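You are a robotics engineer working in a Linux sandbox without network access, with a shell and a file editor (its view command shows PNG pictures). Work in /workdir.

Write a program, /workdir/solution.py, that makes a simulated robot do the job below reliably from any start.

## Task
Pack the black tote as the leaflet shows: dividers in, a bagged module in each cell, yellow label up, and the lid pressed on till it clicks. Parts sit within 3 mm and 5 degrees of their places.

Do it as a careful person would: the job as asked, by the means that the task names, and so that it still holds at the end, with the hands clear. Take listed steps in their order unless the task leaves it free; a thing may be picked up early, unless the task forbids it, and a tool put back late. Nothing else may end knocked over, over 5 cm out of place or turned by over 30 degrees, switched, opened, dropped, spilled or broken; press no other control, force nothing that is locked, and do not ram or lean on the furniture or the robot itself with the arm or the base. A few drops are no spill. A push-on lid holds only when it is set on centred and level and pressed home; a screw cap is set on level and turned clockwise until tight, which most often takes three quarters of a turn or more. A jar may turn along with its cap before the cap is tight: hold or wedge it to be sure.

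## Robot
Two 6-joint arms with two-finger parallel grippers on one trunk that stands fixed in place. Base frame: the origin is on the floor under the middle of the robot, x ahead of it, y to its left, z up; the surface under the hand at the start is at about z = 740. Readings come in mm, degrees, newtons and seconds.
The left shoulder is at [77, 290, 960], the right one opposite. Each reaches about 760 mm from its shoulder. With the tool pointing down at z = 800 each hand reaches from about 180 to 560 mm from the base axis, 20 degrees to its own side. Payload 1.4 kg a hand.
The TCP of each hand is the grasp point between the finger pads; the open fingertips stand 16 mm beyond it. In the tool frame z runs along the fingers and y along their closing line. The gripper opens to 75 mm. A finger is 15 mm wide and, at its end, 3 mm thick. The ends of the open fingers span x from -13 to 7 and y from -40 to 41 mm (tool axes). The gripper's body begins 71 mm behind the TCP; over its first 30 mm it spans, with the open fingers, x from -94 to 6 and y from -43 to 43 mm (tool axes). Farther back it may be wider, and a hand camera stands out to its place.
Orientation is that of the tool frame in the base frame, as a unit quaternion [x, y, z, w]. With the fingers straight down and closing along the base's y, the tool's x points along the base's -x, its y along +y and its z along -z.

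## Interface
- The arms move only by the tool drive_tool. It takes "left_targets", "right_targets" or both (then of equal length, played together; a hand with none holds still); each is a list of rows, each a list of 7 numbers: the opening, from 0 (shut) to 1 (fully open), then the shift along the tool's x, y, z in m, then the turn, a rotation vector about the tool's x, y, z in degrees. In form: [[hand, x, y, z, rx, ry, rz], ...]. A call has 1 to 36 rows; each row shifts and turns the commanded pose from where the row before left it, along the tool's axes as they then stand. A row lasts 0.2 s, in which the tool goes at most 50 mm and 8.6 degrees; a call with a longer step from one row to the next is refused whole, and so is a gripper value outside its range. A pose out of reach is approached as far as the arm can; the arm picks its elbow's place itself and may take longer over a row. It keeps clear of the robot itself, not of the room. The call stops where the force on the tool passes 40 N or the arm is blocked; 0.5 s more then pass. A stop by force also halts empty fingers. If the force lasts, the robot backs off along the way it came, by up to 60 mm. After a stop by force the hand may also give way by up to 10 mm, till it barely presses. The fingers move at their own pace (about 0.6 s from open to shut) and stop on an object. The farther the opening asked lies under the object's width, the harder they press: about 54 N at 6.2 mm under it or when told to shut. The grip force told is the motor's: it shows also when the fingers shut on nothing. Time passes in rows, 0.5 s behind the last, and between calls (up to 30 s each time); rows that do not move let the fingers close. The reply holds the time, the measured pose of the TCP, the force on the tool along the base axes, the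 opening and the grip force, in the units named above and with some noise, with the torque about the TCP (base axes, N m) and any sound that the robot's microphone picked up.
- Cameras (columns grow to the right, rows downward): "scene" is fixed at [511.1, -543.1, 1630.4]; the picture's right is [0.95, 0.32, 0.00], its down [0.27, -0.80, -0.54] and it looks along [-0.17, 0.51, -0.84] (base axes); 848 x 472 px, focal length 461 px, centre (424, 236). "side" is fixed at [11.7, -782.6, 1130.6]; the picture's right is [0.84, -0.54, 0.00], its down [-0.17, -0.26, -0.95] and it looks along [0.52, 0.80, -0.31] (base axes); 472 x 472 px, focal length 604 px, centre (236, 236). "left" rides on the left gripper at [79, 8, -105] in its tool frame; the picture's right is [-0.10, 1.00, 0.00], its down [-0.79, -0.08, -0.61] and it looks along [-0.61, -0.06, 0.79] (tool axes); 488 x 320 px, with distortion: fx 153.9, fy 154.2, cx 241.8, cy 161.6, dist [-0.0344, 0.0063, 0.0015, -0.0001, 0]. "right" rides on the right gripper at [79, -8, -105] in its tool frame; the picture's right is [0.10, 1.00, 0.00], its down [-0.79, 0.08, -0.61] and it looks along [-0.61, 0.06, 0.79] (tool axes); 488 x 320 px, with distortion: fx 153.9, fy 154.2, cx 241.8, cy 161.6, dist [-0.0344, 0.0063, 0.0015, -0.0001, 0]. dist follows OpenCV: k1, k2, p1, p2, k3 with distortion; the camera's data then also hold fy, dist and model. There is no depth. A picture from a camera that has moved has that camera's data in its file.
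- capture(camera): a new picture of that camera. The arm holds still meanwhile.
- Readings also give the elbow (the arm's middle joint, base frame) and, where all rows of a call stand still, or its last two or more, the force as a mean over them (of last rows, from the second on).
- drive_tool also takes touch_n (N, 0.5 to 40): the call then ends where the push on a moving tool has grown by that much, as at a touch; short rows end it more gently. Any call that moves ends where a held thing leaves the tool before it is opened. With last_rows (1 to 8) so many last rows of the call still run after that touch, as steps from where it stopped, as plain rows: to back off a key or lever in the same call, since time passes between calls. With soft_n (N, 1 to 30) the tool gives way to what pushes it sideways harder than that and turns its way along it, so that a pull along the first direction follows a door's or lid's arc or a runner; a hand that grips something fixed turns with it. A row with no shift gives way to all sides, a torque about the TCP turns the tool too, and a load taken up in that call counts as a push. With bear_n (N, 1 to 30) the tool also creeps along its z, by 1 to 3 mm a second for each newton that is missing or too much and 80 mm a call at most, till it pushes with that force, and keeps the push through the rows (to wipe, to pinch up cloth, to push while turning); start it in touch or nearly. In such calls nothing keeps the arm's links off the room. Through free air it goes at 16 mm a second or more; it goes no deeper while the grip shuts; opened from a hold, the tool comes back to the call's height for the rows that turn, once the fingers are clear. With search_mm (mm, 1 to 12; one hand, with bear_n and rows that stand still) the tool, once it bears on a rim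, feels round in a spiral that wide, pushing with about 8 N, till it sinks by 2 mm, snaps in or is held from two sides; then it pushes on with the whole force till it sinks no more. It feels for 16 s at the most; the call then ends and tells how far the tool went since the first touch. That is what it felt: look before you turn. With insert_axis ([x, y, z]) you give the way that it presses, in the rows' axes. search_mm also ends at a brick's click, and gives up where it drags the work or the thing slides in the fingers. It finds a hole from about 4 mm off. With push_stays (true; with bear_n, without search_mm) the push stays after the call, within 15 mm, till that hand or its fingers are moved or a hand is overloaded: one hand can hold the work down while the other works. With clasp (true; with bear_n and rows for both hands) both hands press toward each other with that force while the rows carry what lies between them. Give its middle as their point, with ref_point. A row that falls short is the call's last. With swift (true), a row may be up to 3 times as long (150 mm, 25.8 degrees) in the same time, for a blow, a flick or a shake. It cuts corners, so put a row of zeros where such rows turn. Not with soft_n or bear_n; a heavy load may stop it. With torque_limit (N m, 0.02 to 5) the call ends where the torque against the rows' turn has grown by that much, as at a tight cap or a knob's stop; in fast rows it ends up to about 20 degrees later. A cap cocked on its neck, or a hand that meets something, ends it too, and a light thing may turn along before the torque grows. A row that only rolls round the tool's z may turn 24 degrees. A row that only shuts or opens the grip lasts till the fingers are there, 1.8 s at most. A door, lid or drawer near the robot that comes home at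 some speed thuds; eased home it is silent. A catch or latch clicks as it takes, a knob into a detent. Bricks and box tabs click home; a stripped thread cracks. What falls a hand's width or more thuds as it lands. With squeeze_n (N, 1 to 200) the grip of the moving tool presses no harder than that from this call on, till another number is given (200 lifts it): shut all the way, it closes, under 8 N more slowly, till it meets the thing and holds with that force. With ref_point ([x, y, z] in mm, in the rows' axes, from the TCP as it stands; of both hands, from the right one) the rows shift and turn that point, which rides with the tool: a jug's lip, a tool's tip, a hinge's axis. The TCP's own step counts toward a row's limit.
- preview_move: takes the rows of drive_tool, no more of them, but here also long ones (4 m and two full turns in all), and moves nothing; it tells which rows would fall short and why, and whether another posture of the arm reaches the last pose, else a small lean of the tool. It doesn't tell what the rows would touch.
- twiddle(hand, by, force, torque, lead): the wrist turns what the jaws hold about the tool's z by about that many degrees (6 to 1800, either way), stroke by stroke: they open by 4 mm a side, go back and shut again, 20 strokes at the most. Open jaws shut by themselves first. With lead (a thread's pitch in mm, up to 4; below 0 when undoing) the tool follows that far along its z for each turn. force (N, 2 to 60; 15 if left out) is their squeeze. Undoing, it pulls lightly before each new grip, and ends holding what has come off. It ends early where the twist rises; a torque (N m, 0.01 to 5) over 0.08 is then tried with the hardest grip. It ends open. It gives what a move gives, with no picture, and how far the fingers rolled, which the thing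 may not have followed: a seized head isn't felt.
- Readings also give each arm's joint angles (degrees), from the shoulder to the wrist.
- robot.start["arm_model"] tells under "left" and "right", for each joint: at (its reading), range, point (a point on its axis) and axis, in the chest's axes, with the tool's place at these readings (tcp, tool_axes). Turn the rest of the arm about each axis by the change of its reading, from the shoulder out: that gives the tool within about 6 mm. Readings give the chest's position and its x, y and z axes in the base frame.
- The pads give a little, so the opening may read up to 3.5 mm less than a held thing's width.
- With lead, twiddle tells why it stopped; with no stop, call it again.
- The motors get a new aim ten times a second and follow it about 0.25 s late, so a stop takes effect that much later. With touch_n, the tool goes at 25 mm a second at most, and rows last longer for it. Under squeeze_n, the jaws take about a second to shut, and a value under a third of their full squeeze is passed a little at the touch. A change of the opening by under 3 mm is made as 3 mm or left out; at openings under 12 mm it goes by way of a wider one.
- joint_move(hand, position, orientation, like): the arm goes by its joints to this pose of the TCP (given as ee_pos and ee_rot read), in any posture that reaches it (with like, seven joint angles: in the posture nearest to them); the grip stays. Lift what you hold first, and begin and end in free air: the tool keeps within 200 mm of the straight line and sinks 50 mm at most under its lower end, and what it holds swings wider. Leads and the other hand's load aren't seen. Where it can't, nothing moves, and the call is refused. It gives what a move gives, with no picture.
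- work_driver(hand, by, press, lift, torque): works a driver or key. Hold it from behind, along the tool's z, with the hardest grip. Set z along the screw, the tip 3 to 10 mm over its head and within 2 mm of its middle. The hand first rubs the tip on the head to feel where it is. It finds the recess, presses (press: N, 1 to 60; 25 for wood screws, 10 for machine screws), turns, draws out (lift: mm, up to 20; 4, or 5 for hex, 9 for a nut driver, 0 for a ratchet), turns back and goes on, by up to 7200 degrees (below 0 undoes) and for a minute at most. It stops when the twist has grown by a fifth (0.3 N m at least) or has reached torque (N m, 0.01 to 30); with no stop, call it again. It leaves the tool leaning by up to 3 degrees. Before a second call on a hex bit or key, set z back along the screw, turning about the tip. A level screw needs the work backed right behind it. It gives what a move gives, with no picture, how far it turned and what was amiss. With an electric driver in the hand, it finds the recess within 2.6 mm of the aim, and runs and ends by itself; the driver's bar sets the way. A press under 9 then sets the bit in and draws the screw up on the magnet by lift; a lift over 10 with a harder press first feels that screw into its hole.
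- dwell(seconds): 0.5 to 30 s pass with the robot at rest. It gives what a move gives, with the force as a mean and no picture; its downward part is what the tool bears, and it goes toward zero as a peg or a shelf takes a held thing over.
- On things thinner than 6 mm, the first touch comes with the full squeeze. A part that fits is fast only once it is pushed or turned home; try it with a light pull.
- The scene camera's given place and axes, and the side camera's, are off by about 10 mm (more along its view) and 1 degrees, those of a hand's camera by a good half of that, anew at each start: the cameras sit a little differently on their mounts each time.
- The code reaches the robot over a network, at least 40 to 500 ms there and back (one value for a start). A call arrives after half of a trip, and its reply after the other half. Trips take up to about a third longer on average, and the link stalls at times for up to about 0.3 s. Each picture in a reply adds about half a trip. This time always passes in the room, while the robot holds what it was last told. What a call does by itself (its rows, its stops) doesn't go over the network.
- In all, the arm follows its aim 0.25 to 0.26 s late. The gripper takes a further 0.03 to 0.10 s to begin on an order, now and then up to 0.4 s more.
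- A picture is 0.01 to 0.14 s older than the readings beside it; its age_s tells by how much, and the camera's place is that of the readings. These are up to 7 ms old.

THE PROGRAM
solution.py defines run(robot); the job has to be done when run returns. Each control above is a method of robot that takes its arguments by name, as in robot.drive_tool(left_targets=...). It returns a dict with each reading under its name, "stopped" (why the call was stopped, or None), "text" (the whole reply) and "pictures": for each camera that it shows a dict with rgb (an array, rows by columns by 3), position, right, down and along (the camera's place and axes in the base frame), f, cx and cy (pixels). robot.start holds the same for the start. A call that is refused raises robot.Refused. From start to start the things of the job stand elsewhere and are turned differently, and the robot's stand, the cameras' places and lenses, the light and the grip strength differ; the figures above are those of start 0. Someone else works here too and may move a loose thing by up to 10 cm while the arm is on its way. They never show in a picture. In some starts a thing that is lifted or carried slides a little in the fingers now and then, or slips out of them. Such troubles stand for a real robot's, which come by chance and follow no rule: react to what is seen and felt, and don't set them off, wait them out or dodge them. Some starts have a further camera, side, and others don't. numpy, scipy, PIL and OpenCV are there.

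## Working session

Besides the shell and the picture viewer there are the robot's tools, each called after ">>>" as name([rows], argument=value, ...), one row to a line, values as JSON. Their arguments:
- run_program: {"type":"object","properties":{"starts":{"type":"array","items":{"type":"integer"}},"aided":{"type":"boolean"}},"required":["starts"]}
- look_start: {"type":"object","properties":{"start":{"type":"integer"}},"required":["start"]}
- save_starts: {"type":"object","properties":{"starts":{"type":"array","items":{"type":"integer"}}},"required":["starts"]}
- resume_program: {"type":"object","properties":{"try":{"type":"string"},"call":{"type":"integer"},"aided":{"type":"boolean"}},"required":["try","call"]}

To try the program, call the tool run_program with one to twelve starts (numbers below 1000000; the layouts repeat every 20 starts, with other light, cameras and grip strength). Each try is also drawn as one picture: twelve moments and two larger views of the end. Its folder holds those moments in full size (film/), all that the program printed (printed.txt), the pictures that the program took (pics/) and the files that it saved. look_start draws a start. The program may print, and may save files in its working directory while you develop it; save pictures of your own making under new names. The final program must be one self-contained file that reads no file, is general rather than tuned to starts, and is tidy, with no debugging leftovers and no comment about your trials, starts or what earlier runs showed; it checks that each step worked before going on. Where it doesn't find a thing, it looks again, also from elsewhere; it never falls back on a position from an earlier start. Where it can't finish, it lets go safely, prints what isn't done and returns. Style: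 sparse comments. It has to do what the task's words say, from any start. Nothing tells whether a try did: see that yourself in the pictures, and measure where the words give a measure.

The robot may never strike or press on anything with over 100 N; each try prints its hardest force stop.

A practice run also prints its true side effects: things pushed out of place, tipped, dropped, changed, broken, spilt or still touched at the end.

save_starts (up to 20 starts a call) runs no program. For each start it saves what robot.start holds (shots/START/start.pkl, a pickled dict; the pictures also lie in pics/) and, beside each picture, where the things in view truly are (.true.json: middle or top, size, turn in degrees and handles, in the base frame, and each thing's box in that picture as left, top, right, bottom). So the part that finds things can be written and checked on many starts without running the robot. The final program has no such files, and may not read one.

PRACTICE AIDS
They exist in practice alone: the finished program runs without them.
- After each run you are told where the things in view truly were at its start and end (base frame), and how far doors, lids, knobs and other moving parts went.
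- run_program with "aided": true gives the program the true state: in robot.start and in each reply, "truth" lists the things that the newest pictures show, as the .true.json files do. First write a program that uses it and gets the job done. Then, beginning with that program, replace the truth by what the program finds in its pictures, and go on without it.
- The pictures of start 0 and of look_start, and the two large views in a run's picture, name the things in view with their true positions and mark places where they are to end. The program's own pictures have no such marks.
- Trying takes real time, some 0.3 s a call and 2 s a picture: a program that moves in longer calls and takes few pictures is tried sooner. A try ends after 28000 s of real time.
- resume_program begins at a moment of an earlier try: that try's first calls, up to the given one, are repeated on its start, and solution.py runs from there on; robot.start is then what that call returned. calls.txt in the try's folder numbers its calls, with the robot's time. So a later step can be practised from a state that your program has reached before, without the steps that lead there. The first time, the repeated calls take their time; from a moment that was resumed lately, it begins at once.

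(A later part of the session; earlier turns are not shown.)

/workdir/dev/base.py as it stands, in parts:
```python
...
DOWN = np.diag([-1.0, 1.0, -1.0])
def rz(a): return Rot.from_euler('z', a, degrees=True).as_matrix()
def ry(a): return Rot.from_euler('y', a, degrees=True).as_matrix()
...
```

```bash
cd /workdir; ls runs/002_start0 runs/002_start0/*/; cat runs/002_start0/calls.txt | cut -c1-200 | head -20; head -c 5000 runs/002_start0/printed.txt | cut -c1-700; python3 -c "
import pickle
L=pickle.load(open('runs/002_start0/log.pkl','rb'))
for t,r in L:
    if t=='go': print(r['text'][:2000] if 'short' in r['text'] or 'reach' in r['text'] else (r['left_joint angles'],r['right_joint angles']))
"
```

```text
runs/002_start0:
calls.txt
film
film.png
log.pkl
pics
printed.txt
solution.py

runs/002_start0/film/:
00_0s.png
01_6s.png
02_6s.png
03_12s.png
04_17s.png
05_17s.png
06_24s.png
07_24s.png
08_31s.png
09_33s.png
10_33s.png
11_33s.png

runs/002_start0/pics/:
000_left.json
000_left.png
000_right.json
000_right.png
000_scene.json
000_scene.png
000_side.json
000_side.png
005_right.json
005_right.png
021_left.json
021_left.png
024_left.json
024_left.png
026_left.json
026_left.png
028_left.json
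028_left.png
031_left.json
031_left.png
033_left.json
033_left.png
036_right.json
036_right.png
038_right.json
038_right.png
039_scene.json
039_scene.png
040_side.json
040_side.png
1 1.6 s drive_tool
2 2.4 s drive_tool
3 3.2 s drive_tool
4 4.0 s drive_tool
5 4.1 s capture
6 5.8 s drive_tool
7 6.7 s drive_tool
8 7.5 s drive_tool
9 8.3 s drive_tool
10 9.1 s drive_tool
11 10.0 s drive_tool
12 10.8 s drive_tool
13 11.6 s drive_tool
14 12.4 s drive_tool
15 13.2 s drive_tool
16 14.0 s drive_tool
17 14.8 s drive_tool
18 15.6 s drive_tool
19 15.7 s capture
20 16.6 s drive_tool
['Refused', 'start']
[{'name': 'short divider', 'centre': [426.0, 283.0, 772.0], 'size': [119.0, 3.0, 52.0], 'yaw': -126.0, 'tilt': 4, 'foot_top_z': [746.0, 798.0]}, {'name': 'long divider', 'centre': [458.0, 261.0, 772.0], 'size': [177.0, 3.0, 52.0], 'yaw': -126.0, 'tilt': 3, 'foot_top_z': [746.0, 798.0]}, {'name': 'long divider', 'centre': [487.0, 240.0, 772.0], 'size': [177.0, 3.0, 52.0], 'yaw': -126.0, 'tilt': 3, 'foot_top_z': [746.0, 798.0]}, {'name': 'long divider', 'centre': [516.0, 219.0, 772.0], 'size': [177.0, 3.0, 52.0], 'yaw': -126.0, 'tilt': 3, 'foot_top_z': [746.0, 798.0]}, {'name': 'bagged module', 'centre': [334.0, -283.0, 774.0], 'size': [78.0, 21.0, 58.0], 'yaw': -73.0, 'tilt': 0, 'foot_top_z':
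go right rows 5 err [ 0.  -0.5 -0.9] [-0.34  0.46 -0.  ] F [2.0, -0.1, 0.3] gap 74.9 stop None [] t 1.6 real 0.9
t: 1.6
left_ee_pos: [311.8, 120.0, 974.8]
left_ee_rot: [0.0, 1.0, -0.004, 0.001]
left_force: [-0.2, 0.0, -0.5]
left_wrist_torque: [0.01, 0.0, -0.01]
left_finger_gap: 74.9
left_finger_force: 0.0
left_joint angles: [31.2, 16.0, 0.0, 87.4, 76.3, 89.7, 31.1]
left_elbow: [139.1, 252.0, 1214.0]
right_ee_pos: [307.2, -332.6, 1012.3]
right_ee_rot: [-0.001, 1.0, -0.004, -0.001]
right_force: [2.0, -0.1, 0.3]
right_wrist_torque: [0.01, 0.03, -0.05]
right_finger_gap: 74.9
right_finger_force: 0.1
right_joint angles: [-6.1, 5.0, 0.0, 92.1, 83.0, 90.5, -6.2]
right_elbow: [103.0, -304.0, 1223.0]
right joints allow a turn about the tool's z of: [130.0, -120.0]
chest position: [-0.1, 0.0, 959.8]
chest axes: [[1.0, 0.0, 0.0], [0.0, 1.0, 0.0], [0.0, 0.0, 1.0]]
dict_keys(['stopped', 'text', 't', 'left_ee_pos', 'left_ee_rot', 'left_force', 'left_wrist_torque', 'left_finger_gap', 'left_finger_force', 'left_joint angles', 'left_elbow', 'right_ee_pos', 'right_ee_rot', 'right_force', 'right_wrist_torque', 'right_finger_gap', 'right_finger_force', 'right_joint angles', 'right_elbow', "right joints allow a turn about the tool's z of", 'chest position', 'chest axes', 'truth', 'pictures'])
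[307.3, -332.9, 1012.2] [0.0, 1.0, -0.004, -0.001] 2.4
[307.3, -332.9, 1012.2] [0.0, 1.0, -0.004, -0.001] 3.2
[307.3, -332.9, 1012.2] [0.0, 1.0, -0.004, -0.001] 4.0
taken
dict_keys(['stopped', 'text', 'taken', 'truth', 'pictures'])
go left rows 6 err [-30.4  31.8  23.1] [-2.64 -3.44 -0.23] F [-6.0, 4.0, -3.0] gap 74.9 stop None [] t 5.8 real 1.0
[439.0, 10.9, 903.3] [0.002, 0.999, -0.023, 0.03] 6.7
[434.5, 13.3, 900.3] [0.001, 1.0, -0.017, 0.021] 7.5
[434.3, 13.0, 900.4] [0.001, 1.0, -0.017, 0.021] 8.3
[430.6, 13.9, 901.7] [0.001, 1.0, -0.014, 0.017] 9.1
[428.7, 14.7, 902.3] [0.001, 1.0, -0.012, 0.015] 10.0
[427.1, 15.6, 902.3] [0.001, 1.0, -0.011, 0.013] 10.8
[427.7, 16.2, 902.1] [0.0, 1.0, -0.011, 0.013] 11.6
[428.9, 15.4, 903.4] [0.0, 1.0, -0.012, 0.016] 12.4
[432.2, 12.4, 906.2] [0.0, 1.0, -0.018, 0.023] 13.2
[436.7, 10.3, 905.9] [0.001, 0.999, -0.023, 0.03] 14.0
[437.8, 9.7, 905.8] [0.0, 0.999, -0.024, 0.031] 14.8
[439.6, 9.2, 905.9] [0.0, 0.999, -0.025, 0.035] 15.6
go left rows 2 err [-74.5  26.8  42.3] [-3.44 -4.7   0.  ] F [-2.9, 2.6, -1.7] gap 74.9 stop None [] t 16.6 real 0.6
go left rows 12 err [-91.3  42.5  40.9] [-0.16 -0.    0.49] F [4.7, -3.6, 1.2] gap 74.9 stop None [] t 20.0 real 1.9
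go left rows 1 err [-91.3  41.8  44. ] [-0.65 -0.65 -0.08] F [-2.5, 2.8, -0.6] gap 0.0 stop None [] t 21.4 real 0.8
go left rows 8 err [-91.8  36.2  41.4] [-0.1  -0.05  
([31.2, 16.0, 0.0, 87.4, 76.3, 89.7, 31.1], [-6.1, 5.0, 0.0, 92.1, 83.0, 90.5, -6.2])
t: 5.8
left_ee_pos: [439.6, 11.8, 903.1]
left_ee_rot: [0.002, 0.999, -0.023, 0.03]
left_force: [-6.0, 4.0, -3.0]
left_wrist_torque: [-0.16, -0.25, 0.01]
left_finger_gap: 74.9
left_finger_force: 0.1
left_joint angles: [34.2, 59.2, 0.0, 33.0, 83.4, 89.8, 34.0]
left_elbow: [264.0, 160.9, 1095.0]
left hand out of reach, approached as far as the arm can: row 5 (row 5: joint 4 at its end (1 is at the shoulder); short by 27.0 mm and 0.0 degrees)
right_ee_pos: [307.2, -332.9, 1012.2]
right_ee_rot: [0.0, 1.0, -0.004, -0.001]
right_force: [0.9, -0.2, 1.0]
right_wrist_torque: [0.01, 0.01, 0.01]
right_finger_gap: 74.9
right_finger_force: 0.0
right_joint angles: [-6.1, 4.9, 0.0, 92.1, 83.0, 90.5, -6.2]
right_elbow: [103.0, -304.9, 1222.9]
left joints allow a turn about the tool's z of: [0.0, -80.0]
chest position: [-0.1, 0.0, 959.8]
chest axes: [[1.0, 0.0, 0.0], [0.0, 1.0, 0.0], [0.0, 0.0, 1.0]]
t: 16.6
left_ee_pos: [445.5, 6.8, 902.3]
left_ee_rot: [0.0, 0.999, -0.03, 0.041]
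left_force: [-2.9, 2.6, -1.7]
left_wrist_torque: [-0.22, -0.27, 0.01]
left_finger_gap: 74.9
left_finger_force: 0.1
left_joint angles: [34.3, 60.4, 0.0, 30.9, 83.0, 89.8, 34.3]
left_elbow: [266.1, 159.0, 1090.0]
left hand out of reach, approached as far as the arm can: row 1 (row 1: joint 4 at its end (1 is at the shoulder); short by 23.0 mm and 0.0 degrees)
right_ee_pos: [307.0, -332.9, 1012.2]
right_ee_rot: [0.0, 1.0, -0.004, -0.001]
right_force: [1.2, -0.1, 0.7]
right_wrist_torque: [0.0, -0.01, -0.03]
right_finger_gap: 74.9
right_finger_force: 0.1
right_joint angles: [-6.2, 4.9, 0.0, 92.2, 83.0, 90.5, -6.2]
right_elbow: [101.9, -305.1, 1222.9]
left joints allow a turn about the tool's z of: [0.0, -80.0]
chest position: [-0.1, 0.0, 959.8]
chest axes: [[1.0, 0.0, 0.0], [0.0, 1.0, 0.0], [0.0, 0.0, 1.0]]
([44.3, 45.2, 0.0, 59.6, 75.1, 89.9, -45.2], [-6.2, 4.9, 0.0, 92.2, 83.0, 90.5, -6.2])
([47.8, 53.8, 0.0, 47.9, 77.4, 90.0, -42.3], [-6.2, 4.9, 0.0, 92.2, 83.0, 90.5, -6.2])
t: 23.8
left_ee_pos: [366.2, 297.2, 901.4]
left_ee_rot: [0.887, 0.462, 0.0, 0.001]
left_force: [2.7, -1.9, 0.8]
left_wrist_torque: [-0.01, 0.03, 0.01]
left_finger_gap: 30.0
left_finger_force: 0.1
left_joint angles: [7.9, 5.3, 0.0, 117.2, 57.3, 89.9, -117.2]
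left_elbow: [104.1, 294.1, 1223.1]
left hand out of reach, approached as far as the arm can: row 8 (row 8: joint 6 at its end (1 is at the shoulder); short by 5.0 mm and 1.0 degrees)
right_ee_pos: [306.9, -332.9, 1012.2]
right_ee_rot: [0.0, 1.0, -0.004, -0.001]
right_force: [1.1, 0.0, 0.9]
right_wrist_torque: [-0.07, 0.0, -0.03]
right_finger_gap: 74.9
right_finger_force: 0.1
right_joint angles: [-6.2, 4.9, 0.0, 92.2, 83.0, 90.5, -6.2]
right_elbow: [101.9, -305.1, 1222.9]
left joints allow a turn about the tool's z of: [0.0, -250.0]
chest position: [-0.1, 0.0, 959.8]
chest axes: [[1.0, 0.0, 0.0], [0.0, 1.0, 0.0], [0.0, 0.0, 1.0]]
([8.8, 27.0, 0.0, 88.6, 63.7, 89.9, -27.0], [-6.2, 4.9, 0.0, 92.2, 83.0, 90.5, -6.2])
([8.8, 27.1, 0.0, 88.6, 63.7, 89.8, -27.0], [13.7, 26.9, 0.0, 98.4, 54.6, 89.8, -92.7])
t: 32.7
left_ee_pos: [408.9, 266.2, 902.1]
left_ee_rot: [0.307, 0.952, -0.001, 0.005]
left_force: [1.0, -0.9, 0.4]
left_wrist_torque: [-0.04, 0.01, -0.02]
left_finger_gap: 30.0
left_finger_force: 0.1
left_joint angles: [8.7, 27.1, 0.0, 88.6, 63.7, 89.8, -27.0]
left_elbow: [199.0, 279.2, 1195.0]
right_ee_pos: [490.8, -27.4, 862.9]
right_ee_rot: [0.715, -0.698, 0.006, -0.043]
right_force: [-2.0, -1.6, -2.8]
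right_wrist_torque: [0.16, -0.21, 0.03]
right_finger_gap: 23.0
right_finger_force: 0.1
right_joint angles: [36.3, 68.1, 0.0, 25.2, 81.8, 89.9, -55.1]
right_elbow: [273.1, -143.1, 1059.0]
right hand out of reach, approached as far as the arm can: row 6 (row 6: joint 4 at its end (1 is at the shoulder); short by 18.0 mm and 1.0 degrees)
right joints allow a turn about the tool's z of: [0.0, -60.0]
chest position: [-0.1, 0.0, 959.8]
chest axes: [[1.0, 0.0, 0.0], [0.0, 1.0, 0.0], [0.0, 0.0, 1.0]]
```

View /workdir/runs/002_start0/film.png

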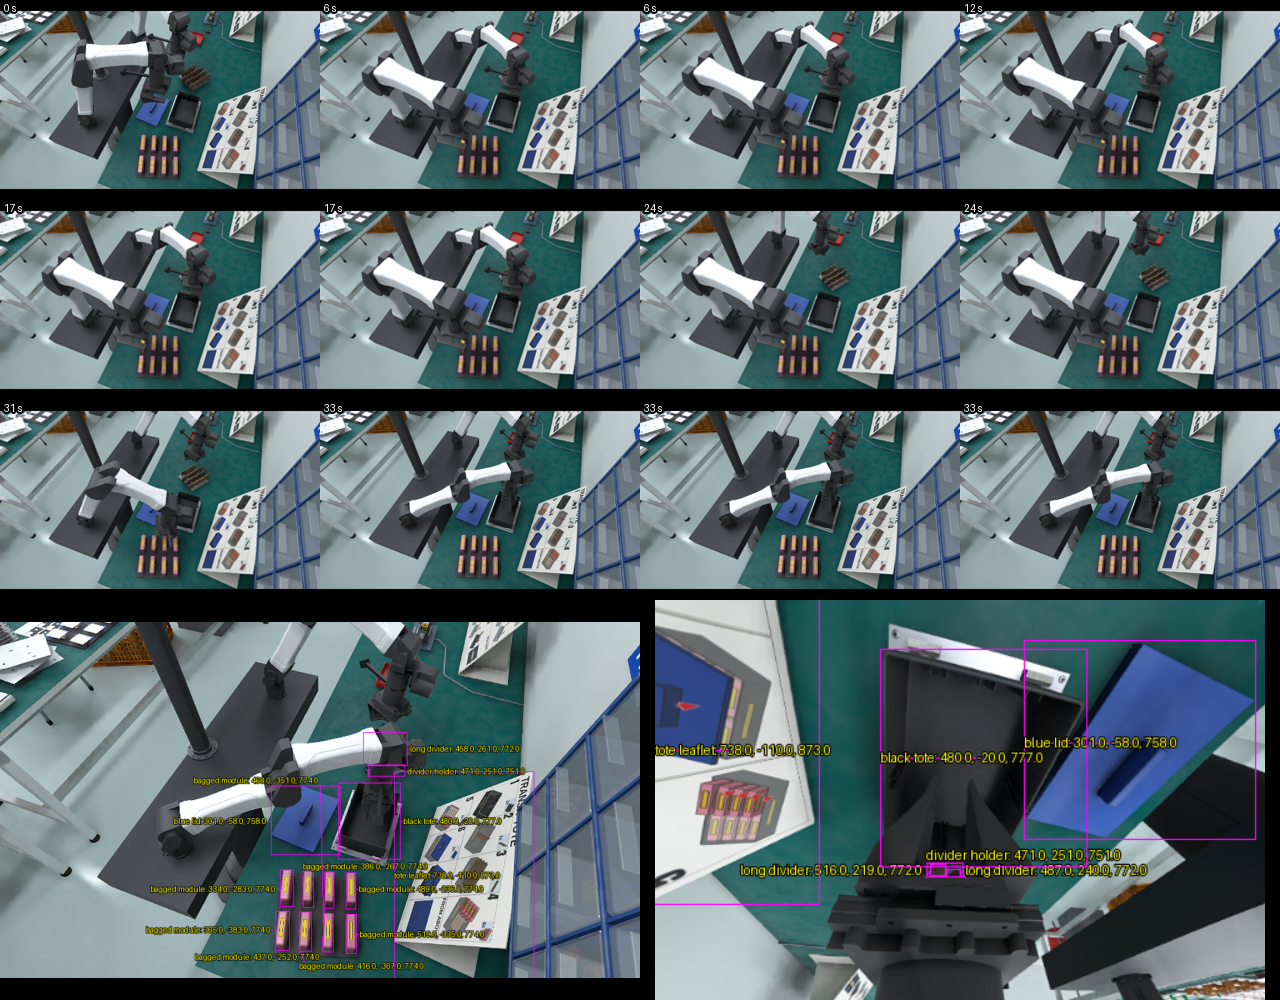

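```bash
cd /workdir; cat > dev/truth.py <<'EOF'
import json, glob, pickle, numpy as np
def truth(i):
    T = []
    for f in sorted(glob.glob(f'/workdir/shots/{i}/pics/*.true.json')):
        for t in json.load(open(f))['things']:
            if not any(u['name'] == t['name'] and u['centre'] == t['centre'] for u in T): T.append(t)
    return T
def start(i): return pickle.load(open(f'/workdir/shots/{i}/start.pkl', 'rb'))
EOF
python3 -c "
import sys; sys.path.insert(0,'dev')
from truth import *
np.set_printoptions(precision=2,suppress=True,linewidth=200)
from scipy.spatial.transform import Rotation as Rot
for i in range(20):
    T=truth(i)
    g=lambda n:[(t['centre'][:2],t['yaw']) for t in T if t['name']==n]
    tt=np.array(g('black tote')[0][0])
    print(i,'tote',g('black tote'),'div',g('divider holder'),'bag',g('bag holder'),'lid',g('blue lid'),'leaf',[(t['centre'],t['size'],t['yaw']) for t in T if 'tote leaflet'==t['name']])
print(set(t['name'] for i in range(20) for t in truth(i)))
# zero-config model
for i in (0,1,5,17):
  for h in ('left','right'):
    m=start(i)['arm_model'][h]
    P=np.array(m['point']);A=np.array(m['axis']);q=np.array(m['at']);tcp=np.array(m['tcp']);X=np.array(m['tool_axes']).T
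    q0=np.array([0,0,0,90,90,90,0.])
    for j in (0,1,3,4,5,6):
        R=Rot.from_rotvec(A[j]/np.linalg.norm(A[j])*(q0[j]-q[j]),degrees=True).as_matrix()
        c=P[j].copy()
        P[j+1:]=(P[j+1:]-c)@R.T+c; A[j+1:]=A[j+1:]@R.T; tcp=R@(tcp-c)+c; X=R@X
    print(i,h,P[[0,1,3,4,5,6]].ravel(),tcp); 
    if i==0: print(A,X)
"

```

```text
0 tote [([480.0, -20.0], -90.0)] div [([471.0, 251.0], -126.0)] bag [([427.0, -309.0], -73.0)] lid [([301.0, -58.0], -95.0)] leaf []
1 tote [([430.0, -120.0], -90.0)] div [([376.0, 182.0], -100.0)] bag [([355.0, -423.0], -74.0)] lid [([243.0, -150.0], -90.0)] leaf []
2 tote [([480.0, 30.0], -90.0)] div [([382.0, 326.0], -83.0)] bag [([382.0, -265.0], -94.0)] lid [([319.0, 90.0], 89.0)] leaf []
3 tote [([430.0, -70.0], -90.0)] div [([402.0, 251.0], -88.0)] bag [([346.0, -349.0], -82.0)] lid [([247.0, -106.0], -97.0)] leaf []
4 tote [([480.0, -20.0], -90.0)] div [([299.0, 195.0], -82.0)] bag [([422.0, -306.0], -85.0)] lid [([306.0, -68.0], -91.0)] leaf []Traceback (most recent call last):
  File "<string>", line 9, in <module>
    tt=np.array(g('black tote')[0][0])
                ~~~~~~~~~~~~~~~^^^
IndexError: list index out of range
```

```bash
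cd /workdir; python3 -c "
import sys; sys.path.insert(0,'dev')
from truth import *
np.set_printoptions(precision=2,suppress=True,linewidth=200)
from scipy.spatial.transform import Rotation as Rot
for i in (5,14,17):
    T=truth(i)
    g=lambda n:[(t['centre'][:2],t['yaw']) for t in T if t['name']==n]
    print(i,'tote',g('black tote'),'div',g('divider holder'),'bag',g('bag holder'),'lid',g('blue lid'))
print(set(t['name'] for i in range(20) for t in truth(i)))
for i in (0,1,5):
  for h in ('left','right'):
    m=start(i)['arm_model'][h]
    P=np.array(m['point']);A=np.array(m['axis']);q=np.array(m['at']);tcp=np.array(m['tcp']);X=np.array(m['tool_axes']).T
    q0=np.array([0,0,0,90,90,90,0.])
    for j in (0,1,3,4,5,6):
        R=Rot.from_rotvec(A[j]/np.linalg.norm(A[j])*(q0[j]-q[j]),degrees=True).as_matrix()
        c=P[j].copy()
        P[j+1:]=(P[j+1:]-c)@R.T+c; A[j+1:]=A[j+1:]@R.T; tcp=R@(tcp-c)+c; X=R@X
    print(i,h,P[[0,1,3,4,5,6]].ravel(),tcp); 
    if i==0: print(A.ravel(),X.ravel())
"; cat shots/5/pics/000_left.true.json | python3 -c "import json,sys; print([t['name'] for t in json.load(sys.stdin)['things']])"

```

```text
5 tote [] div [([402.0, 114.0], -75.0)] bag [([439.0, -404.0], -75.0)] lid [([298.0, -147.0], 81.0)]
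14 tote [] div [([487.0, 107.0], -80.0)] bag [([415.0, -358.0], -88.0)] lid [([357.0, -89.0], -90.0)]
17 tote [] div [([543.0, 219.0], -82.0)] bag [([571.0, -402.0], -79.0)] lid [([396.0, -69.0], -83.0)]
{'bagged module', 'black tote', 'scrap tray', 'bag holder', 'short divider', 'blue lid', 'divider holder', 'long divider'}
0 left [ 60.   300.   -40.9   80.01 299.97   0.    80.01 300.   264.04 325.   299.98 323.97 364.49 300.04 249.98 325.03 300.03 214.67] [280.97 299.99  83.72]
[ 0.  0. -1. -0.  1.  0.  0.  0.  0. -0.  1.  0. -0.  1.  0.  1.  0.  0. -0.  0.  1.] [-1. -0.  0. -0.  1. -0. -0. -0. -1.]
0 right [  60.   -300.    -40.9    79.98 -300.01   -0.     80.01 -299.99  264.04  325.03 -300.03  324.    364.55 -300.04  249.98  325.01 -299.97  214.7 ] [ 281.05 -300.02   83.68]
[ 0.  0.  1.  0.  1.  0.  0.  0.  0.  0.  1. -0.  0.  1. -0. -1.  0. -0.  0. -0. -1.] [-1.  0.  0.  0.  1. -0. -0. -0. -1.]
1 left [ 60.   300.   -40.9   80.01 300.01   0.    79.98 300.03 264.03 324.97 300.03 324.03 364.44 300.02 249.98 325.02 300.03 214.73] [281.02 300.04  83.69]
1 right [  60.   -300.    -40.9    79.96 -299.96    0.     79.97 -299.91  264.04  324.99 -300.02  324.02  364.49 -300.05  250.03  324.95 -299.99  214.72] [ 281.04 -300.08   83.74]
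5 left [ 60.   300.   -40.9   80.06 300.01   0.    79.95 299.99 264.01 324.98 299.99 324.07 364.43 299.94 250.07 324.97 299.94 214.76] [280.98 300.03  83.68]
5 right [  60.   -300.    -40.9    80.01 -299.92    0.     80.01 -300.03  263.97  325.06 -299.95  323.94  364.49 -300.    250.    325.06 -299.99  214.64] [ 281.01 -299.94   83.65]
['short divider', 'long divider', 'long divider', 'long divider', 'bagged module', 'bagged module', 'bagged module', 'bagged module', 'bagged module', 'bagged module', 'bagged module', 'bagged module', 'blue lid', 'scrap tray', 'divider holder', 'bag holder']
```

>>> look_start(start=17)

```text
t: 0.0
left_ee_pos: [285.6, 429.5, 998.1]
left_ee_rot: [-0.002, 1.0, 0.006, 0.002]
left_force: [0.0, 0.2, -0.1]
left_wrist_torque: [-0.03, 0.02, -0.02]
left_finger_gap: 75.0
left_finger_force: 0.0
left_joint angles: [-25.4, 5.5, 0.0, 94.7, 79.3, 90.5, -25.2]
left_elbow: [101.0, 319.0, 1222.9]
right_ee_pos: [236.0, -496.5, 1001.6]
right_ee_rot: [0.001, 1.0, -0.007, 0.0]
right_force: [-0.1, 0.3, -0.3]
right_wrist_torque: [-0.03, 0.03, -0.02]
right_finger_gap: 75.0
right_finger_force: 0.0
right_joint angles: [-41.4, 4.6, 0.0, 94.9, 79.9, 90.6, -41.4]
right_elbow: [91.1, -327.0, 1223.1]
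chest position: [-0.1, 0.0, 959.9]
chest axes: [[1.0, -0.0002, 0.0], [0.0002, 1.0, 0.0], [0.0, 0.0, 1.0]]
pictures: runs/003_start17/pics/000_scene.png, runs/003_start17/pics/000_right.png, runs/003_start17/pics/000_left.png, runs/003_start17/pics/000_side.png
```

View /workdir/runs/003_start17/pics/000_scene.png

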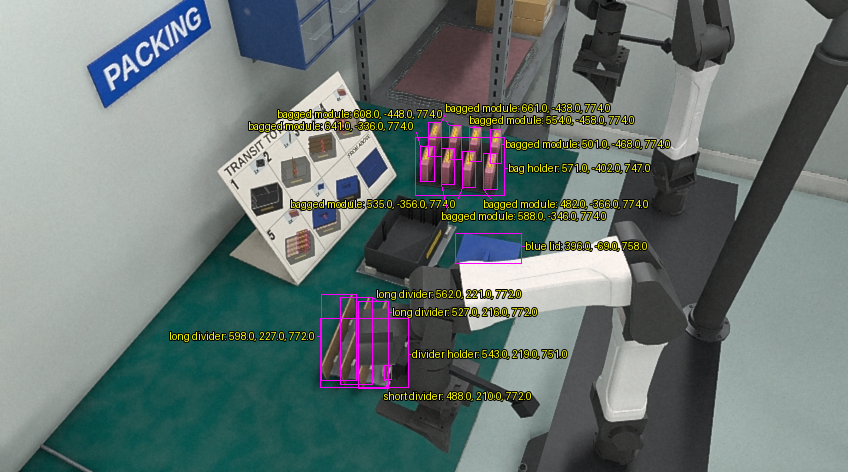

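```bash
cd /workdir; python3 -c "
import sys; sys.path.insert(0,'dev')
from truth import *
import cv2
ims=[]
for i in (5,14,17):
    s=start(i)
    ims.append(np.hstack([cv2.resize(s['pictures']['scene']['rgb'],(575,320))]+[s['pictures'][c]['rgb'] for c in ('left','right')])[:,:,::-1])
cv2.imwrite('tmp/z.png',np.vstack(ims))
"
```

```text
(no output)
```

View /workdir/tmp/z.png

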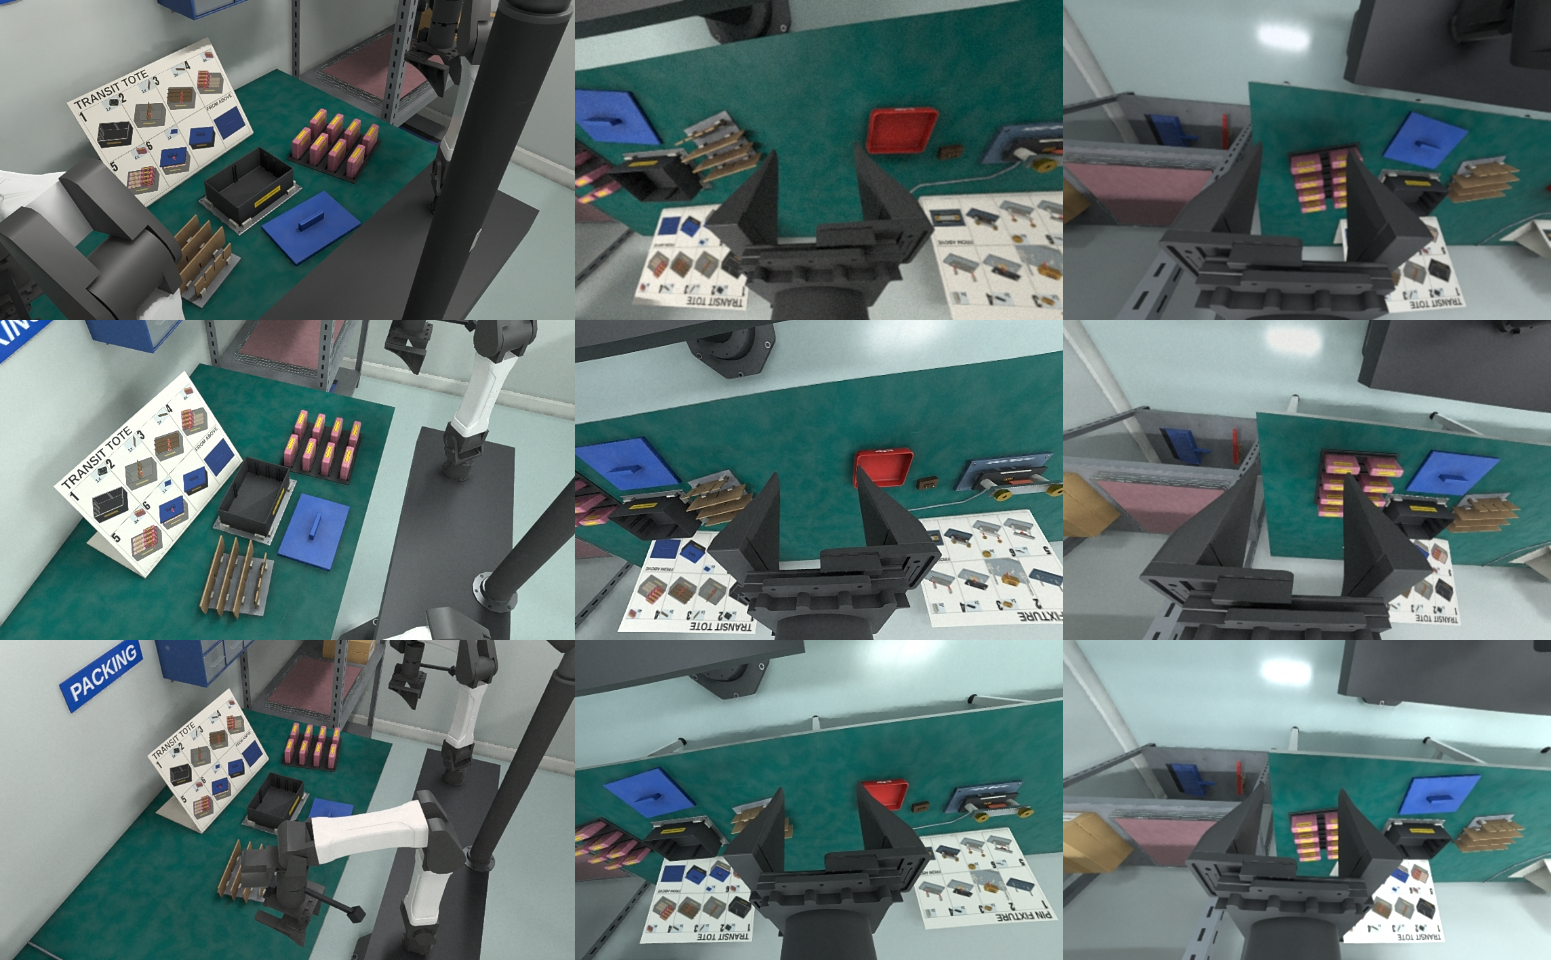

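```bash
cd /workdir; cat > dev/kin.py <<'EOF'
import numpy as np
from scipy.spatial.transform import Rotation as Rot
LO = np.array([-148, -88, 2, -88, 2, -118.]); HI = np.array([173, 118, 175, 88, 178, 118.])
SIDE = {'left': 1, 'right': -1}
FORE = np.hypot(245, 60); BEND = np.degrees(np.arctan2(60, 245))
def ik(h, p, R):
    s = SIDE[h]
    c = p - 44 * R[..., 0] - 166.3 * R[..., 2] - np.array([60, 300 * s, 960.])
    az = np.arctan2(c[..., 1], c[..., 0])
    r = np.stack([np.cos(az), np.sin(az), 0 * az], -1); n = np.stack([-np.sin(az), np.cos(az), 0 * az], -1)
    z = R[..., 2]
    zr, zn, zz = (z * r).sum(-1), (z * n).sum(-1), z[..., 2]
    pitch = np.arctan2(zr, -zz)
    u = (c * r).sum(-1) - 20 - 74 * np.sin(pitch); w = c[..., 2] + 74 * np.cos(pitch)
    d = np.hypot(u, w)
    e = np.arccos(np.clip((d * d - 264 ** 2 - FORE ** 2) / (2 * 264 * FORE), -1, 1))
    q2 = np.degrees(np.arctan2(u, w) - np.arctan2(FORE * np.sin(e), 264 + FORE * np.cos(e)))
    q3 = np.degrees(e) + BEND
    q4 = 180 - np.degrees(pitch) - q2 - q3
    a5 = r * np.cos(pitch)[..., None] + np.array([0, 0, 1.]) * np.sin(pitch)[..., None]
    q5 = 90 + s * np.degrees(np.arcsin(zn))
    q6 = s * np.degrees(np.arctan2((R[..., 1] * a5).sum(-1) * -1, -(R[..., 0] * a5).sum(-1)))
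    return np.stack([-s * np.degrees(az), q2, q3, q4, q5, q6], -1), 264 + FORE - d
def fk(h, q, frames=False):
    s = SIDE[h]
    P = np.array([[60, 300 * s, 960], [80, 300 * s, 960], [80, 300 * s, 1224], [325, 300 * s, 1284], [325, 300 * s, 1210], [325, 300 * s, 1210.]])
    A = np.array([[0, 0, -s], [0, 1, 0], [0, 1, 0], [0, 1, 0], [s, 0, 0], [0, 0, s]], float)
    dq = np.array(q) - [0, 0, 90, 90, 90, 0]
    p = np.array([281, 300 * s, 1043.7]); R = np.diag([-1, 1, -1.])
    for j in range(6):
        T = Rot.from_rotvec(A[j] * dq[j], degrees=True).as_matrix(); c = P[j].copy()
        P[j + 1:] = (P[j + 1:] - c) @ T.T + c; A[j + 1:] = A[j + 1:] @ T.T
        p = T @ (p - c) + c; R = T @ R
    return (p, R, P, A) if frames else (p, R)
EOF
python3 -c "
import sys; sys.path.insert(0,'dev')
from kin import *
import pickle
np.set_printoptions(precision=2,suppress=True,linewidth=200)
L=pickle.load(open('runs/002_start0/log.pkl','rb'))
for t,r in L:
    if t=='go':
      for h in ('left','right'):
        q=np.array(r[h+'_joint angles'])[[0,1,3,4,5,6]]
        p=np.array(r[h+'_ee_pos']);R=Rot.from_quat(r[h+'_ee_rot']).as_matrix()
        print(h,q,fk(h,q)[0]-p,ik(h,p,R)[0]-q, ik(h,p,R)[1].round(1))
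q=np.array([20,30,70,40,60,50.])
for h in SIDE: print(ik(h,*fk(h,q)))
"

```

```text
left [31.2 16.  87.4 76.3 89.7 31.1] [-0.07 -0.04  0.19] [-0.04 -0.03  0.08 -0.09 -0.03  0.06] 103.1
right [-6.1  5.  92.1 83.  90.5 -6.2] [ 0.11 -0.07 -0.22] [-0.01 -0.05 -0.    0.02 -0.03 -0.02] 115.9
left [34.2 59.2 33.  83.4 89.8 34. ] [-0.11 -0.15  0.33] [-0.04  0.16 -0.22  0.14 -0.06 -0.06] 7.1
right [-6.1  4.9 92.1 83.  90.5 -6.2] [0.02 0.24 0.28] [-0.08  0.05  0.01 -0.   -0.03  0.02] 116.0
left [34.3 60.4 30.9 83.  89.8 34.3] [-0.35 -0.25 -0.11] [-0.04 -0.23  0.42 -0.3   0.   -0.03] 6.0
right [-6.2  4.9 92.2 83.  90.5 -6.2] [-0.2  -0.15 -0.08] [ 0.02  0.01 -0.04 -0.01 -0.03  0.02] 116.1
left [ 44.3  45.2  59.6  75.1  89.9 -45.2] [-0.11  0.06  0.14] [-0.01  0.02 -0.   -0.03 -0.02 -0.02] 40.7
right [-6.2  4.9 92.2 83.  90.5 -6.2] [-0.1  -0.15 -0.08] [ 0.01 -0.01 -0.01 -0.01 -0.03  0.01] 116.2
left [ 47.8  53.8  47.9  77.4  90.  -42.3] [-0.22  0.03  0.21] [-0.    0.04 -0.03 -0.03  0.04  0.02] 22.7
right [-6.2  4.9 92.2 83.  90.5 -6.2] [-0.1  -0.05 -0.08] [-0.01 -0.01 -0.02 -0.01 -0.03 -0.01] 116.2
left [   7.9    5.3  117.2   57.3   89.9 -117.2] [ 0.46 -0.54  0.14] [-0.08  0.03 -0.01  0.11  0.01  0.04] 196.2
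right [-6.2  4.9 92.2 83.  90.5 -6.2] [-0.1  -0.15 -0.08] [ 0.01 -0.01 -0.01 -0.01 -0.03  0.01] 116.2
left [  8.8  27.   88.6  63.7  89.9 -27. ] [ 0.15 -0.06  0.28] [-0.01  0.    0.06 -0.04 -0.01  0.04] 106.3
right [-6.2  4.9 92.2 83.  90.5 -6.2] [-0.   -0.15 -0.08] [ 0.01 -0.03  0.01 -0.01 -0.03  0.01] 116.3
left [  8.8  27.1  88.6  63.7  89.8 -27. ] [ 0.21 -0.33 -0.03] [-0.05 -0.    0.    0.05 -0.    0.  ] 106.2
right [ 13.7  26.9  98.4  54.6  89.8 -92.7] [-0.18  0.45  0.28] [-0.02  0.08 -0.02 -0.04  0.13  0.12] 134.4
left [  8.7  27.1  88.6  63.7  89.8 -27. ] [ 0.36 -0.02 -0.03] [ 0.01 -0.03  0.05  0.04 -0.   -0.04] 106.3
right [ 36.3  68.1  25.2  81.8  89.9 -55.1] [ 0.16 -0.44 -0.27] [ 0.04 -0.12  0.17 -0.13 -0.02  0.07] 2.6
(array([20., 30., 70., 40., 60., 50.]), np.float64(60.90032488004107))
(array([20., 30., 70., 40., 60., 50.]), np.float64(60.90032488004107))
```

```bash
cd /workdir; cat > dev/reach.py <<'EOF'
import sys; sys.path.insert(0,'/workdir/dev')
from kin import *; from truth import *; from base import rz,ry,rx,DOWN
TOTE={5:(480,-120),14:(530,-120),17:(580,-70)}
def margin(h,p,R):
    q,sl=ik(h,p,R)
    m=np.minimum((q-LO).min(-1),(HI-q).min(-1))
    return np.minimum(m,sl*1.5)
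def best(src,dst,offs,zs,zd,pitches=(0,10,20,30,40)):
    out={}
    for h in SIDE:
        b=None
        for pitch in sorted(set(pitches)|set(-np.array(pitches)),key=abs):
            bb=(-999,)
            for f1 in (0,180):
              for f2 in (0,180):
                for off in offs:
                    ms=[]
                    for (c,yaw),f,zz in ((src,f1,zs),(dst,f2,zd)):
                        Rp=rz(yaw+f); R=Rp@ry(-pitch)@DOWN
                        for z in zz: ms.append(margin(h,np.array([*c,z])+Rp@[-off,0,0],R))
                    if min(ms)>bb[0]: bb=(min(ms),pitch,off)
            if b is None or bb[0]>b[0]: b=bb
            if b[0]>5: break
        out[h]=b
    return out
def fmt(o): return ' '.join(f"{h[0].upper()}:{'%d/%d'%(b[1],b[2]) if b[0]>5 else '(%.0f)'%b[0]}" for h,b in o.items())
if __name__=='__main__':
  for i in range(20):
    T=truth(i); g=lambda n:[(t['centre'][:2],t['yaw']) for t in T if t['name']==n]
    t=np.array(TOTE.get(i) or g('black tote')[0][0])
    print(i,t,'short',fmt(best(g('short divider')[0],(t,0),(-30,0,30),(795,840),(795,870))),'| long',' ; '.join(fmt(best(s,(t+[dx,0],90),(-45,0,45),(795,840),(795,870))) for s,dx in zip(sorted(g('long divider')),(-30,0,30))),'| lid',fmt(best(g('blue lid')[0],(t,90),(0,),(780,860),(850,870))))
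    M=g('bagged module')
    print('     pick',' ; '.join(fmt(best(s,s,(0,),(810,880),())) for s in M))
    print('     put ',' ; '.join(fmt(best((t+[dx,dy],90),(t+[dx,dy],90),(0,),(815,885),())) for dy in (45,-45) for dx in (-45,-15,15,45)))
EOF
python3 dev/reach.py
```

```text
0 [480. -20.] short L:10/30 R:(-15) | long L:0/45 R:40/45 ; L:10/45 R:40/45 ; L:-20/-45 R:(3) | lid L:20/0 R:10/0
     pick L:(-8) R:0/0 ; L:(-25) R:0/0 ; L:(-44) R:0/0 ; L:(-39) R:0/0 ; L:(-55) R:0/0 ; L:(-61) R:0/0 ; L:(-85) R:0/0 ; L:(-113) R:0/0
     put  L:0/0 R:10/0 ; L:10/0 R:20/0 ; L:20/0 R:30/0 ; L:-20/0 R:40/0 ; L:20/0 R:0/0 ; L:30/0 R:0/0 ; L:40/0 R:10/0 ; L:(-3) R:-10/0
1 [ 430. -120.] short L:30/30 R:20/30 | long L:10/45 R:20/45 ; L:20/45 R:20/45 ; L:30/45 R:30/45 | lid L:30/0 R:0/0
     pick L:(-62) R:0/0 ; L:(-58) R:0/0 ; L:(-54) R:0/0 ; L:(-50) R:0/0 ; L:(-164) R:0/0 ; L:(-168) R:0/0 ; L:(-176) R:0/0 ; L:(-192) R:0/0
     put  L:10/0 R:0/0 ; L:20/0 R:0/0 ; L:30/0 R:0/0 ; L:30/0 R:0/0 ; L:30/0 R:0/0 ; L:40/0 R:0/0 ; L:40/0 R:0/0 ; L:(-16) R:0/0
2 [480.  30.] short L:10/30 R:(-26) | long L:0/45 R:(-24) ; L:0/45 R:(-23) ; L:0/-45 R:(-46) | lid L:10/0 R:20/0
     pick L:30/0 R:0/0 ; L:40/0 R:0/0 ; L:(-18) R:0/0 ; L:(-18) R:0/0 ; L:(-35) R:0/0 ; L:(-32) R:0/0 ; L:(-39) R:0/0 ; L:(-96) R:0/0
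     put  L:0/0 R:20/0 ; L:0/0 R:30/0 ; L:0/0 R:40/0 ; L:-10/0 R:(-4) ; L:10/0 R:10/0 ; L:20/0 R:10/0 ; L:30/0 R:20/0 ; L:40/0 R:-30/0
3 [430. -70.] short L:10/30 R:40/30 | long L:0/45 R:40/45 ; L:10/45 R:(-1) ; L:20/45 R:(-18) | lid L:20/0 R:0/0
     pick L:(-4) R:0/0 ; L:(-23) R:0/0 ; L:(-42) R:0/0 ; L:(-37) R:0/0 ; L:(-54) R:0/0 ; L:(-58) R:0/0 ; L:(-85) R:0/0 ; L:(-116) R:0/0
     put  L:0/0 R:0/0 ; L:10/0 R:0/0 ; L:20/0 R:10/0 ; L:20/0 R:10/0 ; L:20/0 R:0/0 ; L:30/0 R:0/0 ; L:30/0 R:0/0 ; L:40/0 R:0/0
4 [480. -20.] short L:10/30 R:10/30 | long L:0/45 R:10/45 ; L:10/45 R:20/45 ; L:-20/-45 R:20/45 | lid L:20/0 R:10/0
     pick L:40/0 R:0/0 ; L:(-30) R:0/0 ; L:(-30) R:0/0 ; L:(-31) R:0/0 ; L:(-44) R:0/0 ; L:(-59) R:0/0 ; L:(-101) R:0/0 ; L:(-148) R:0/0
     put  L:0/0 R:10/0 ; L:10/0 R:20/0 ; L:20/0 R:30/0 ; L:-20/0 R:40/0 ; L:20/0 R:0/0 ; L:30/0 R:0/0 ; L:40/0 R:10/0 ; L:(-3) R:-10/0
5 [ 480 -120] short L:40/30 R:0/30 | long L:30/45 R:10/45 ; L:30/45 R:-20/-45 ; L:40/45 R:-20/-45 | lid L:40/0 R:0/0
     pick L:(-54) R:0/0 ; L:(-50) R:0/0 ; L:(-68) R:0/0 ; L:(-98) R:0/0 ; L:(-178) R:0/0 ; L:(-192) R:0/0 ; L:(-215) R:0/0 ; L:(-242) R:10/0
     put  L:20/0 R:0/0 ; L:30/0 R:0/0 ; L:40/0 R:0/0 ; L:(-4) R:-10/0 ; L:40/0 R:0/0 ; L:(-15) R:0/0 ; L:(-14) R:0/0 ; L:(-14) R:0/0
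6 [530.  30.] short L:20/30 R:(-43) | long L:0/-45 R:(-48) ; L:0/-45 R:(-77) ; L:-20/-45 R:(-106) | lid L:30/0 R:40/0
     pick L:(-42) R:0/0 ; L:(-114) R:0/0 ; L:(-188) R:0/0 ; L:(-263) R:(-19) ; L:(-124) R:0/0 ; L:(-188) R:0/0 ; L:(-257) R:0/0 ; L:(-327) R:(-42)
     put  L:10/0 R:40/0 ; L:0/0 R:(-0) ; L:-10/0 R:(-4) ; L:-30/0 R:(-21) ; L:30/0 R:20/0 ; L:40/0 R:-30/0 ; L:(3) R:-20/0 ; L:(4) R:-40/0
7 [430. -20.] short L:0/30 R:40/30 | long L:0/45 R:(3) ; L:0/45 R:(-39) ; L:10/45 R:(-91) | lid L:10/0 R:0/0
     pick L:(-15) R:0/0 ; L:(-95) R:0/0 ; L:(-174) R:0/0 ; L:(-254) R:0/0 ; L:(-56) R:0/0 ; L:(-131) R:0/0 ; L:(-208) R:0/0 ; L:(-285) R:0/0
     put  L:0/0 R:0/0 ; L:0/0 R:10/0 ; L:10/0 R:20/0 ; L:10/0 R:20/0 ; L:10/0 R:0/0 ; L:20/0 R:0/0 ; L:20/0 R:0/0 ; L:30/0 R:10/0
8 [530.  30.] short L:20/30 R:(-49) | long L:0/-45 R:(-51) ; L:0/-45 R:(-46) ; L:-20/-45 R:(-41) | lid L:-20/0 R:40/0
     pick L:40/0 R:0/0 ; L:(-30) R:0/0 ; L:(-28) R:0/0 ; L:(-49) R:(-29) ; L:(-41) R:0/0 ; L:(-61) R:0/0 ; L:(-107) R:0/0 ; L:(-159) R:(-20)
     put  L:10/0 R:40/0 ; L:0/0 R:(-0) ; L:-10/0 R:(-4) ; L:-30/0 R:(-21) ; L:30/0 R:20/0 ; L:40/0 R:-30/0 ; L:(3) R:-20/0 ; L:(4) R:-40/0
9 [530.  30.] short L:20/30 R:40/30 | long L:0/-45 R:40/45 ; L:0/-45 R:40/45 ; L:-20/-45 R:(-8) | lid L:30/0 R:40/0
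     pick L:(-72) R:0/0 ; L:(-153) R:0/0 ; L:(-232) R:10/0 ; L:(-314) R:-20/0 ; L:(-99) R:0/0 ; L:(-176) R:0/0 ; L:(-255) R:0/0 ; L:(-334) R:0/0
     put  L:10/0 R:40/0 ; L:0/0 R:(-0) ; L:-10/0 R:(-4) ; L:-30/0 R:(-21) ; L:30/0 R:20/0 ; L:40/0 R:-30/0 ; L:(3) R:-20/0 ; L:(4) R:-40/0
10 [480.  30.] short L:10/30 R:(-174) | long L:0/45 R:(-231) ; L:0/45 R:(-286) ; L:0/-45 R:(-340) | lid L:10/0 R:20/0
     pick L:-30/0 R:0/0 ; L:(-43) R:0/0 ; L:(-122) R:0/0 ; L:(-202) R:0/0 ; L:(-0) R:0/0 ; L:(-68) R:0/0 ; L:(-147) R:0/0 ; L:(-225) R:0/0
     put  L:0/0 R:20/0 ; L:0/0 R:30/0 ; L:0/0 R:40/0 ; L:-10/0 R:(-4) ; L:10/0 R:10/0 ; L:20/0 R:10/0 ; L:30/0 R:20/0 ; L:40/0 R:-30/0
11 [430. -20.] short L:0/30 R:(-15) | long L:0/45 R:(-62) ; L:0/45 R:(-116) ; L:10/45 R:(-170) | lid L:10/0 R:0/0
     pick L:30/0 R:0/0 ; L:40/0 R:0/0 ; L:(-17) R:0/0 ; L:(-28) R:0/0 ; L:(-32) R:0/0 ; L:(-30) R:0/0 ; L:(-61) R:0/0 ; L:(-121) R:0/0
     put  L:0/0 R:0/0 ; L:0/0 R:10/0 ; L:10/0 R:20/0 ; L:10/0 R:20/0 ; L:10/0 R:0/0 ; L:20/0 R:0/0 ; L:20/0 R:0/0 ; L:30/0 R:10/0
12 [430.  80.] short L:0/30 R:(-48) | long L:0/45 R:(-50) ; L:0/45 R:(-53) ; L:0/45 R:(-56) | lid L:0/0 R:20/0
     pick L:30/0 R:0/0 ; L:30/0 R:0/0 ; L:40/0 R:0/0 ; L:40/0 R:0/0 ; L:(-55) R:0/0 ; L:(-51) R:0/0 ; L:(-46) R:0/0 ; L:(-44) R:0/0
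     put  L:0/0 R:20/0 ; L:0/0 R:30/0 ; L:0/0 R:40/0 ; L:0/0 R:40/0 ; L:0/0 R:10/0 ; L:0/0 R:10/0 ; L:0/0 R:20/0 ; L:10/0 R:30/0
13 [480.  30.] short L:10/30 R:(-56) | long L:0/45 R:(-59) ; L:0/45 R:(-62) ; L:0/-45 R:(-59) | lid L:10/0 R:20/0
     pick L:30/0 R:0/0 ; L:40/0 R:0/0 ; L:40/0 R:0/0 ; L:(-29) R:0/0 ; L:(-47) R:0/0 ; L:(-43) R:0/0 ; L:(-40) R:0/0 ; L:(-62) R:0/0
     put  L:0/0 R:20/0 ; L:0/0 R:30/0 ; L:0/0 R:40/0 ; L:-10/0 R:(-4) ; L:10/0 R:10/0 ; L:20/0 R:10/0 ; L:30/0 R:20/0 ; L:40/0 R:-30/0
14 [ 530 -120] short L:(-3) R:20/30 | long L:40/45 R:-20/-45 ; L:(-4) R:-30/-45 ; L:(-3) R:(-22) | lid L:(-18) R:0/0
     pick L:(-38) R:0/0 ; L:(-36) R:0/0 ; L:(-38) R:0/0 ; L:(-91) R:0/0 ; L:(-88) R:0/0 ; L:(-124) R:0/0 ; L:(-164) R:0/0 ; L:(-210) R:0/0
     put  L:40/0 R:10/0 ; L:(-0) R:0/0 ; L:(-4) R:-10/0 ; L:(-21) R:-30/0 ; L:(-15) R:0/0 ; L:(-15) R:0/0 ; L:(-36) R:0/0 ; L:(-75) R:-30/0
15 [480. -20.] short L:10/30 R:30/30 | long L:0/45 R:30/45 ; L:10/45 R:30/45 ; L:-20/-45 R:30/45 | lid L:20/0 R:10/0
     pick L:40/0 R:0/0 ; L:(-18) R:0/0 ; L:(-26) R:0/0 ; L:(-32) R:-10/0 ; L:(-41) R:0/0 ; L:(-45) R:0/0 ; L:(-91) R:0/0 ; L:(-142) R:-10/0
     put  L:0/0 R:10/0 ; L:10/0 R:20/0 ; L:20/0 R:30/0 ; L:-20/0 R:40/0 ; L:20/0 R:0/0 ; L:30/0 R:0/0 ; L:40/0 R:10/0 ; L:(-3) R:-10/0
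16 [430.  80.] short L:0/30 R:(-39) | long L:0/45 R:(-79) ; L:0/45 R:(-128) ; L:0/45 R:(-176) | lid L:0/0 R:20/0
     pick L:20/0 R:0/0 ; L:20/0 R:0/0 ; L:20/0 R:0/0 ; L:30/0 R:0/0 ; L:(-7) R:0/0 ; L:(-3) R:0/0 ; L:(-7) R:0/0 ; L:(-19) R:0/0
     put  L:0/0 R:20/0 ; L:0/0 R:30/0 ; L:0/0 R:40/0 ; L:0/0 R:40/0 ; L:0/0 R:10/0 ; L:0/0 R:10/0 ; L:0/0 R:20/0 ; L:10/0 R:30/0
17 [580 -70] short L:(3) R:(-35) | long L:(2) R:(-52) ; L:(-3) R:(-102) ; L:(-46) R:(-154) | lid L:(-22) R:-40/0
     pick L:(-126) R:0/0 ; L:(-165) R:0/0 ; L:(-210) R:-20/0 ; L:(-259) R:(-52) ; L:(-265) R:0/0 ; L:(-300) R:-10/0 ; L:(-340) R:-30/0 ; L:(-383) R:(-51)
     put  L:40/0 R:-20/0 ; L:(3) R:-30/0 ; L:(-28) R:(-14) ; L:(-71) R:(-58) ; L:(-9) R:0/0 ; L:(-29) R:-20/0 ; L:(-70) R:(-7) ; L:(-111) R:(-52)
18 [480. -20.] short L:10/30 R:30/30 | long L:0/45 R:40/45 ; L:10/45 R:40/45 ; L:-20/-45 R:(-13) | lid L:20/0 R:10/0
     pick L:40/0 R:0/0 ; L:(-11) R:0/0 ; L:(-89) R:0/0 ; L:(-166) R:0/0 ; L:(-13) R:0/0 ; L:(-68) R:0/0 ; L:(-140) R:0/0 ; L:(-214) R:0/0
     put  L:0/0 R:10/0 ; L:10/0 R:20/0 ; L:20/0 R:30/0 ; L:-20/0 R:40/0 ; L:20/0 R:0/0 ; L:30/0 R:0/0 ; L:40/0 R:10/0 ; L:(-3) R:-10/0
19 [480.  80.] short L:0/30 R:30/30 | long L:0/45 R:30/45 ; L:0/45 R:40/45 ; L:0/-45 R:(2) | lid L:0/0 R:40/0
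     pick L:0/0 R:0/0 ; L:-30/0 R:0/0 ; L:(-54) R:0/0 ; L:(-135) R:0/0 ; L:40/0 R:0/0 ; L:(3) R:0/0 ; L:(-76) R:0/0 ; L:(-153) R:0/0
     put  L:0/0 R:30/0 ; L:0/0 R:40/0 ; L:0/0 R:(-11) ; L:0/0 R:(-11) ; L:0/0 R:10/0 ; L:10/0 R:20/0 ; L:-20/0 R:30/0 ; L:-10/0 R:40/0
```

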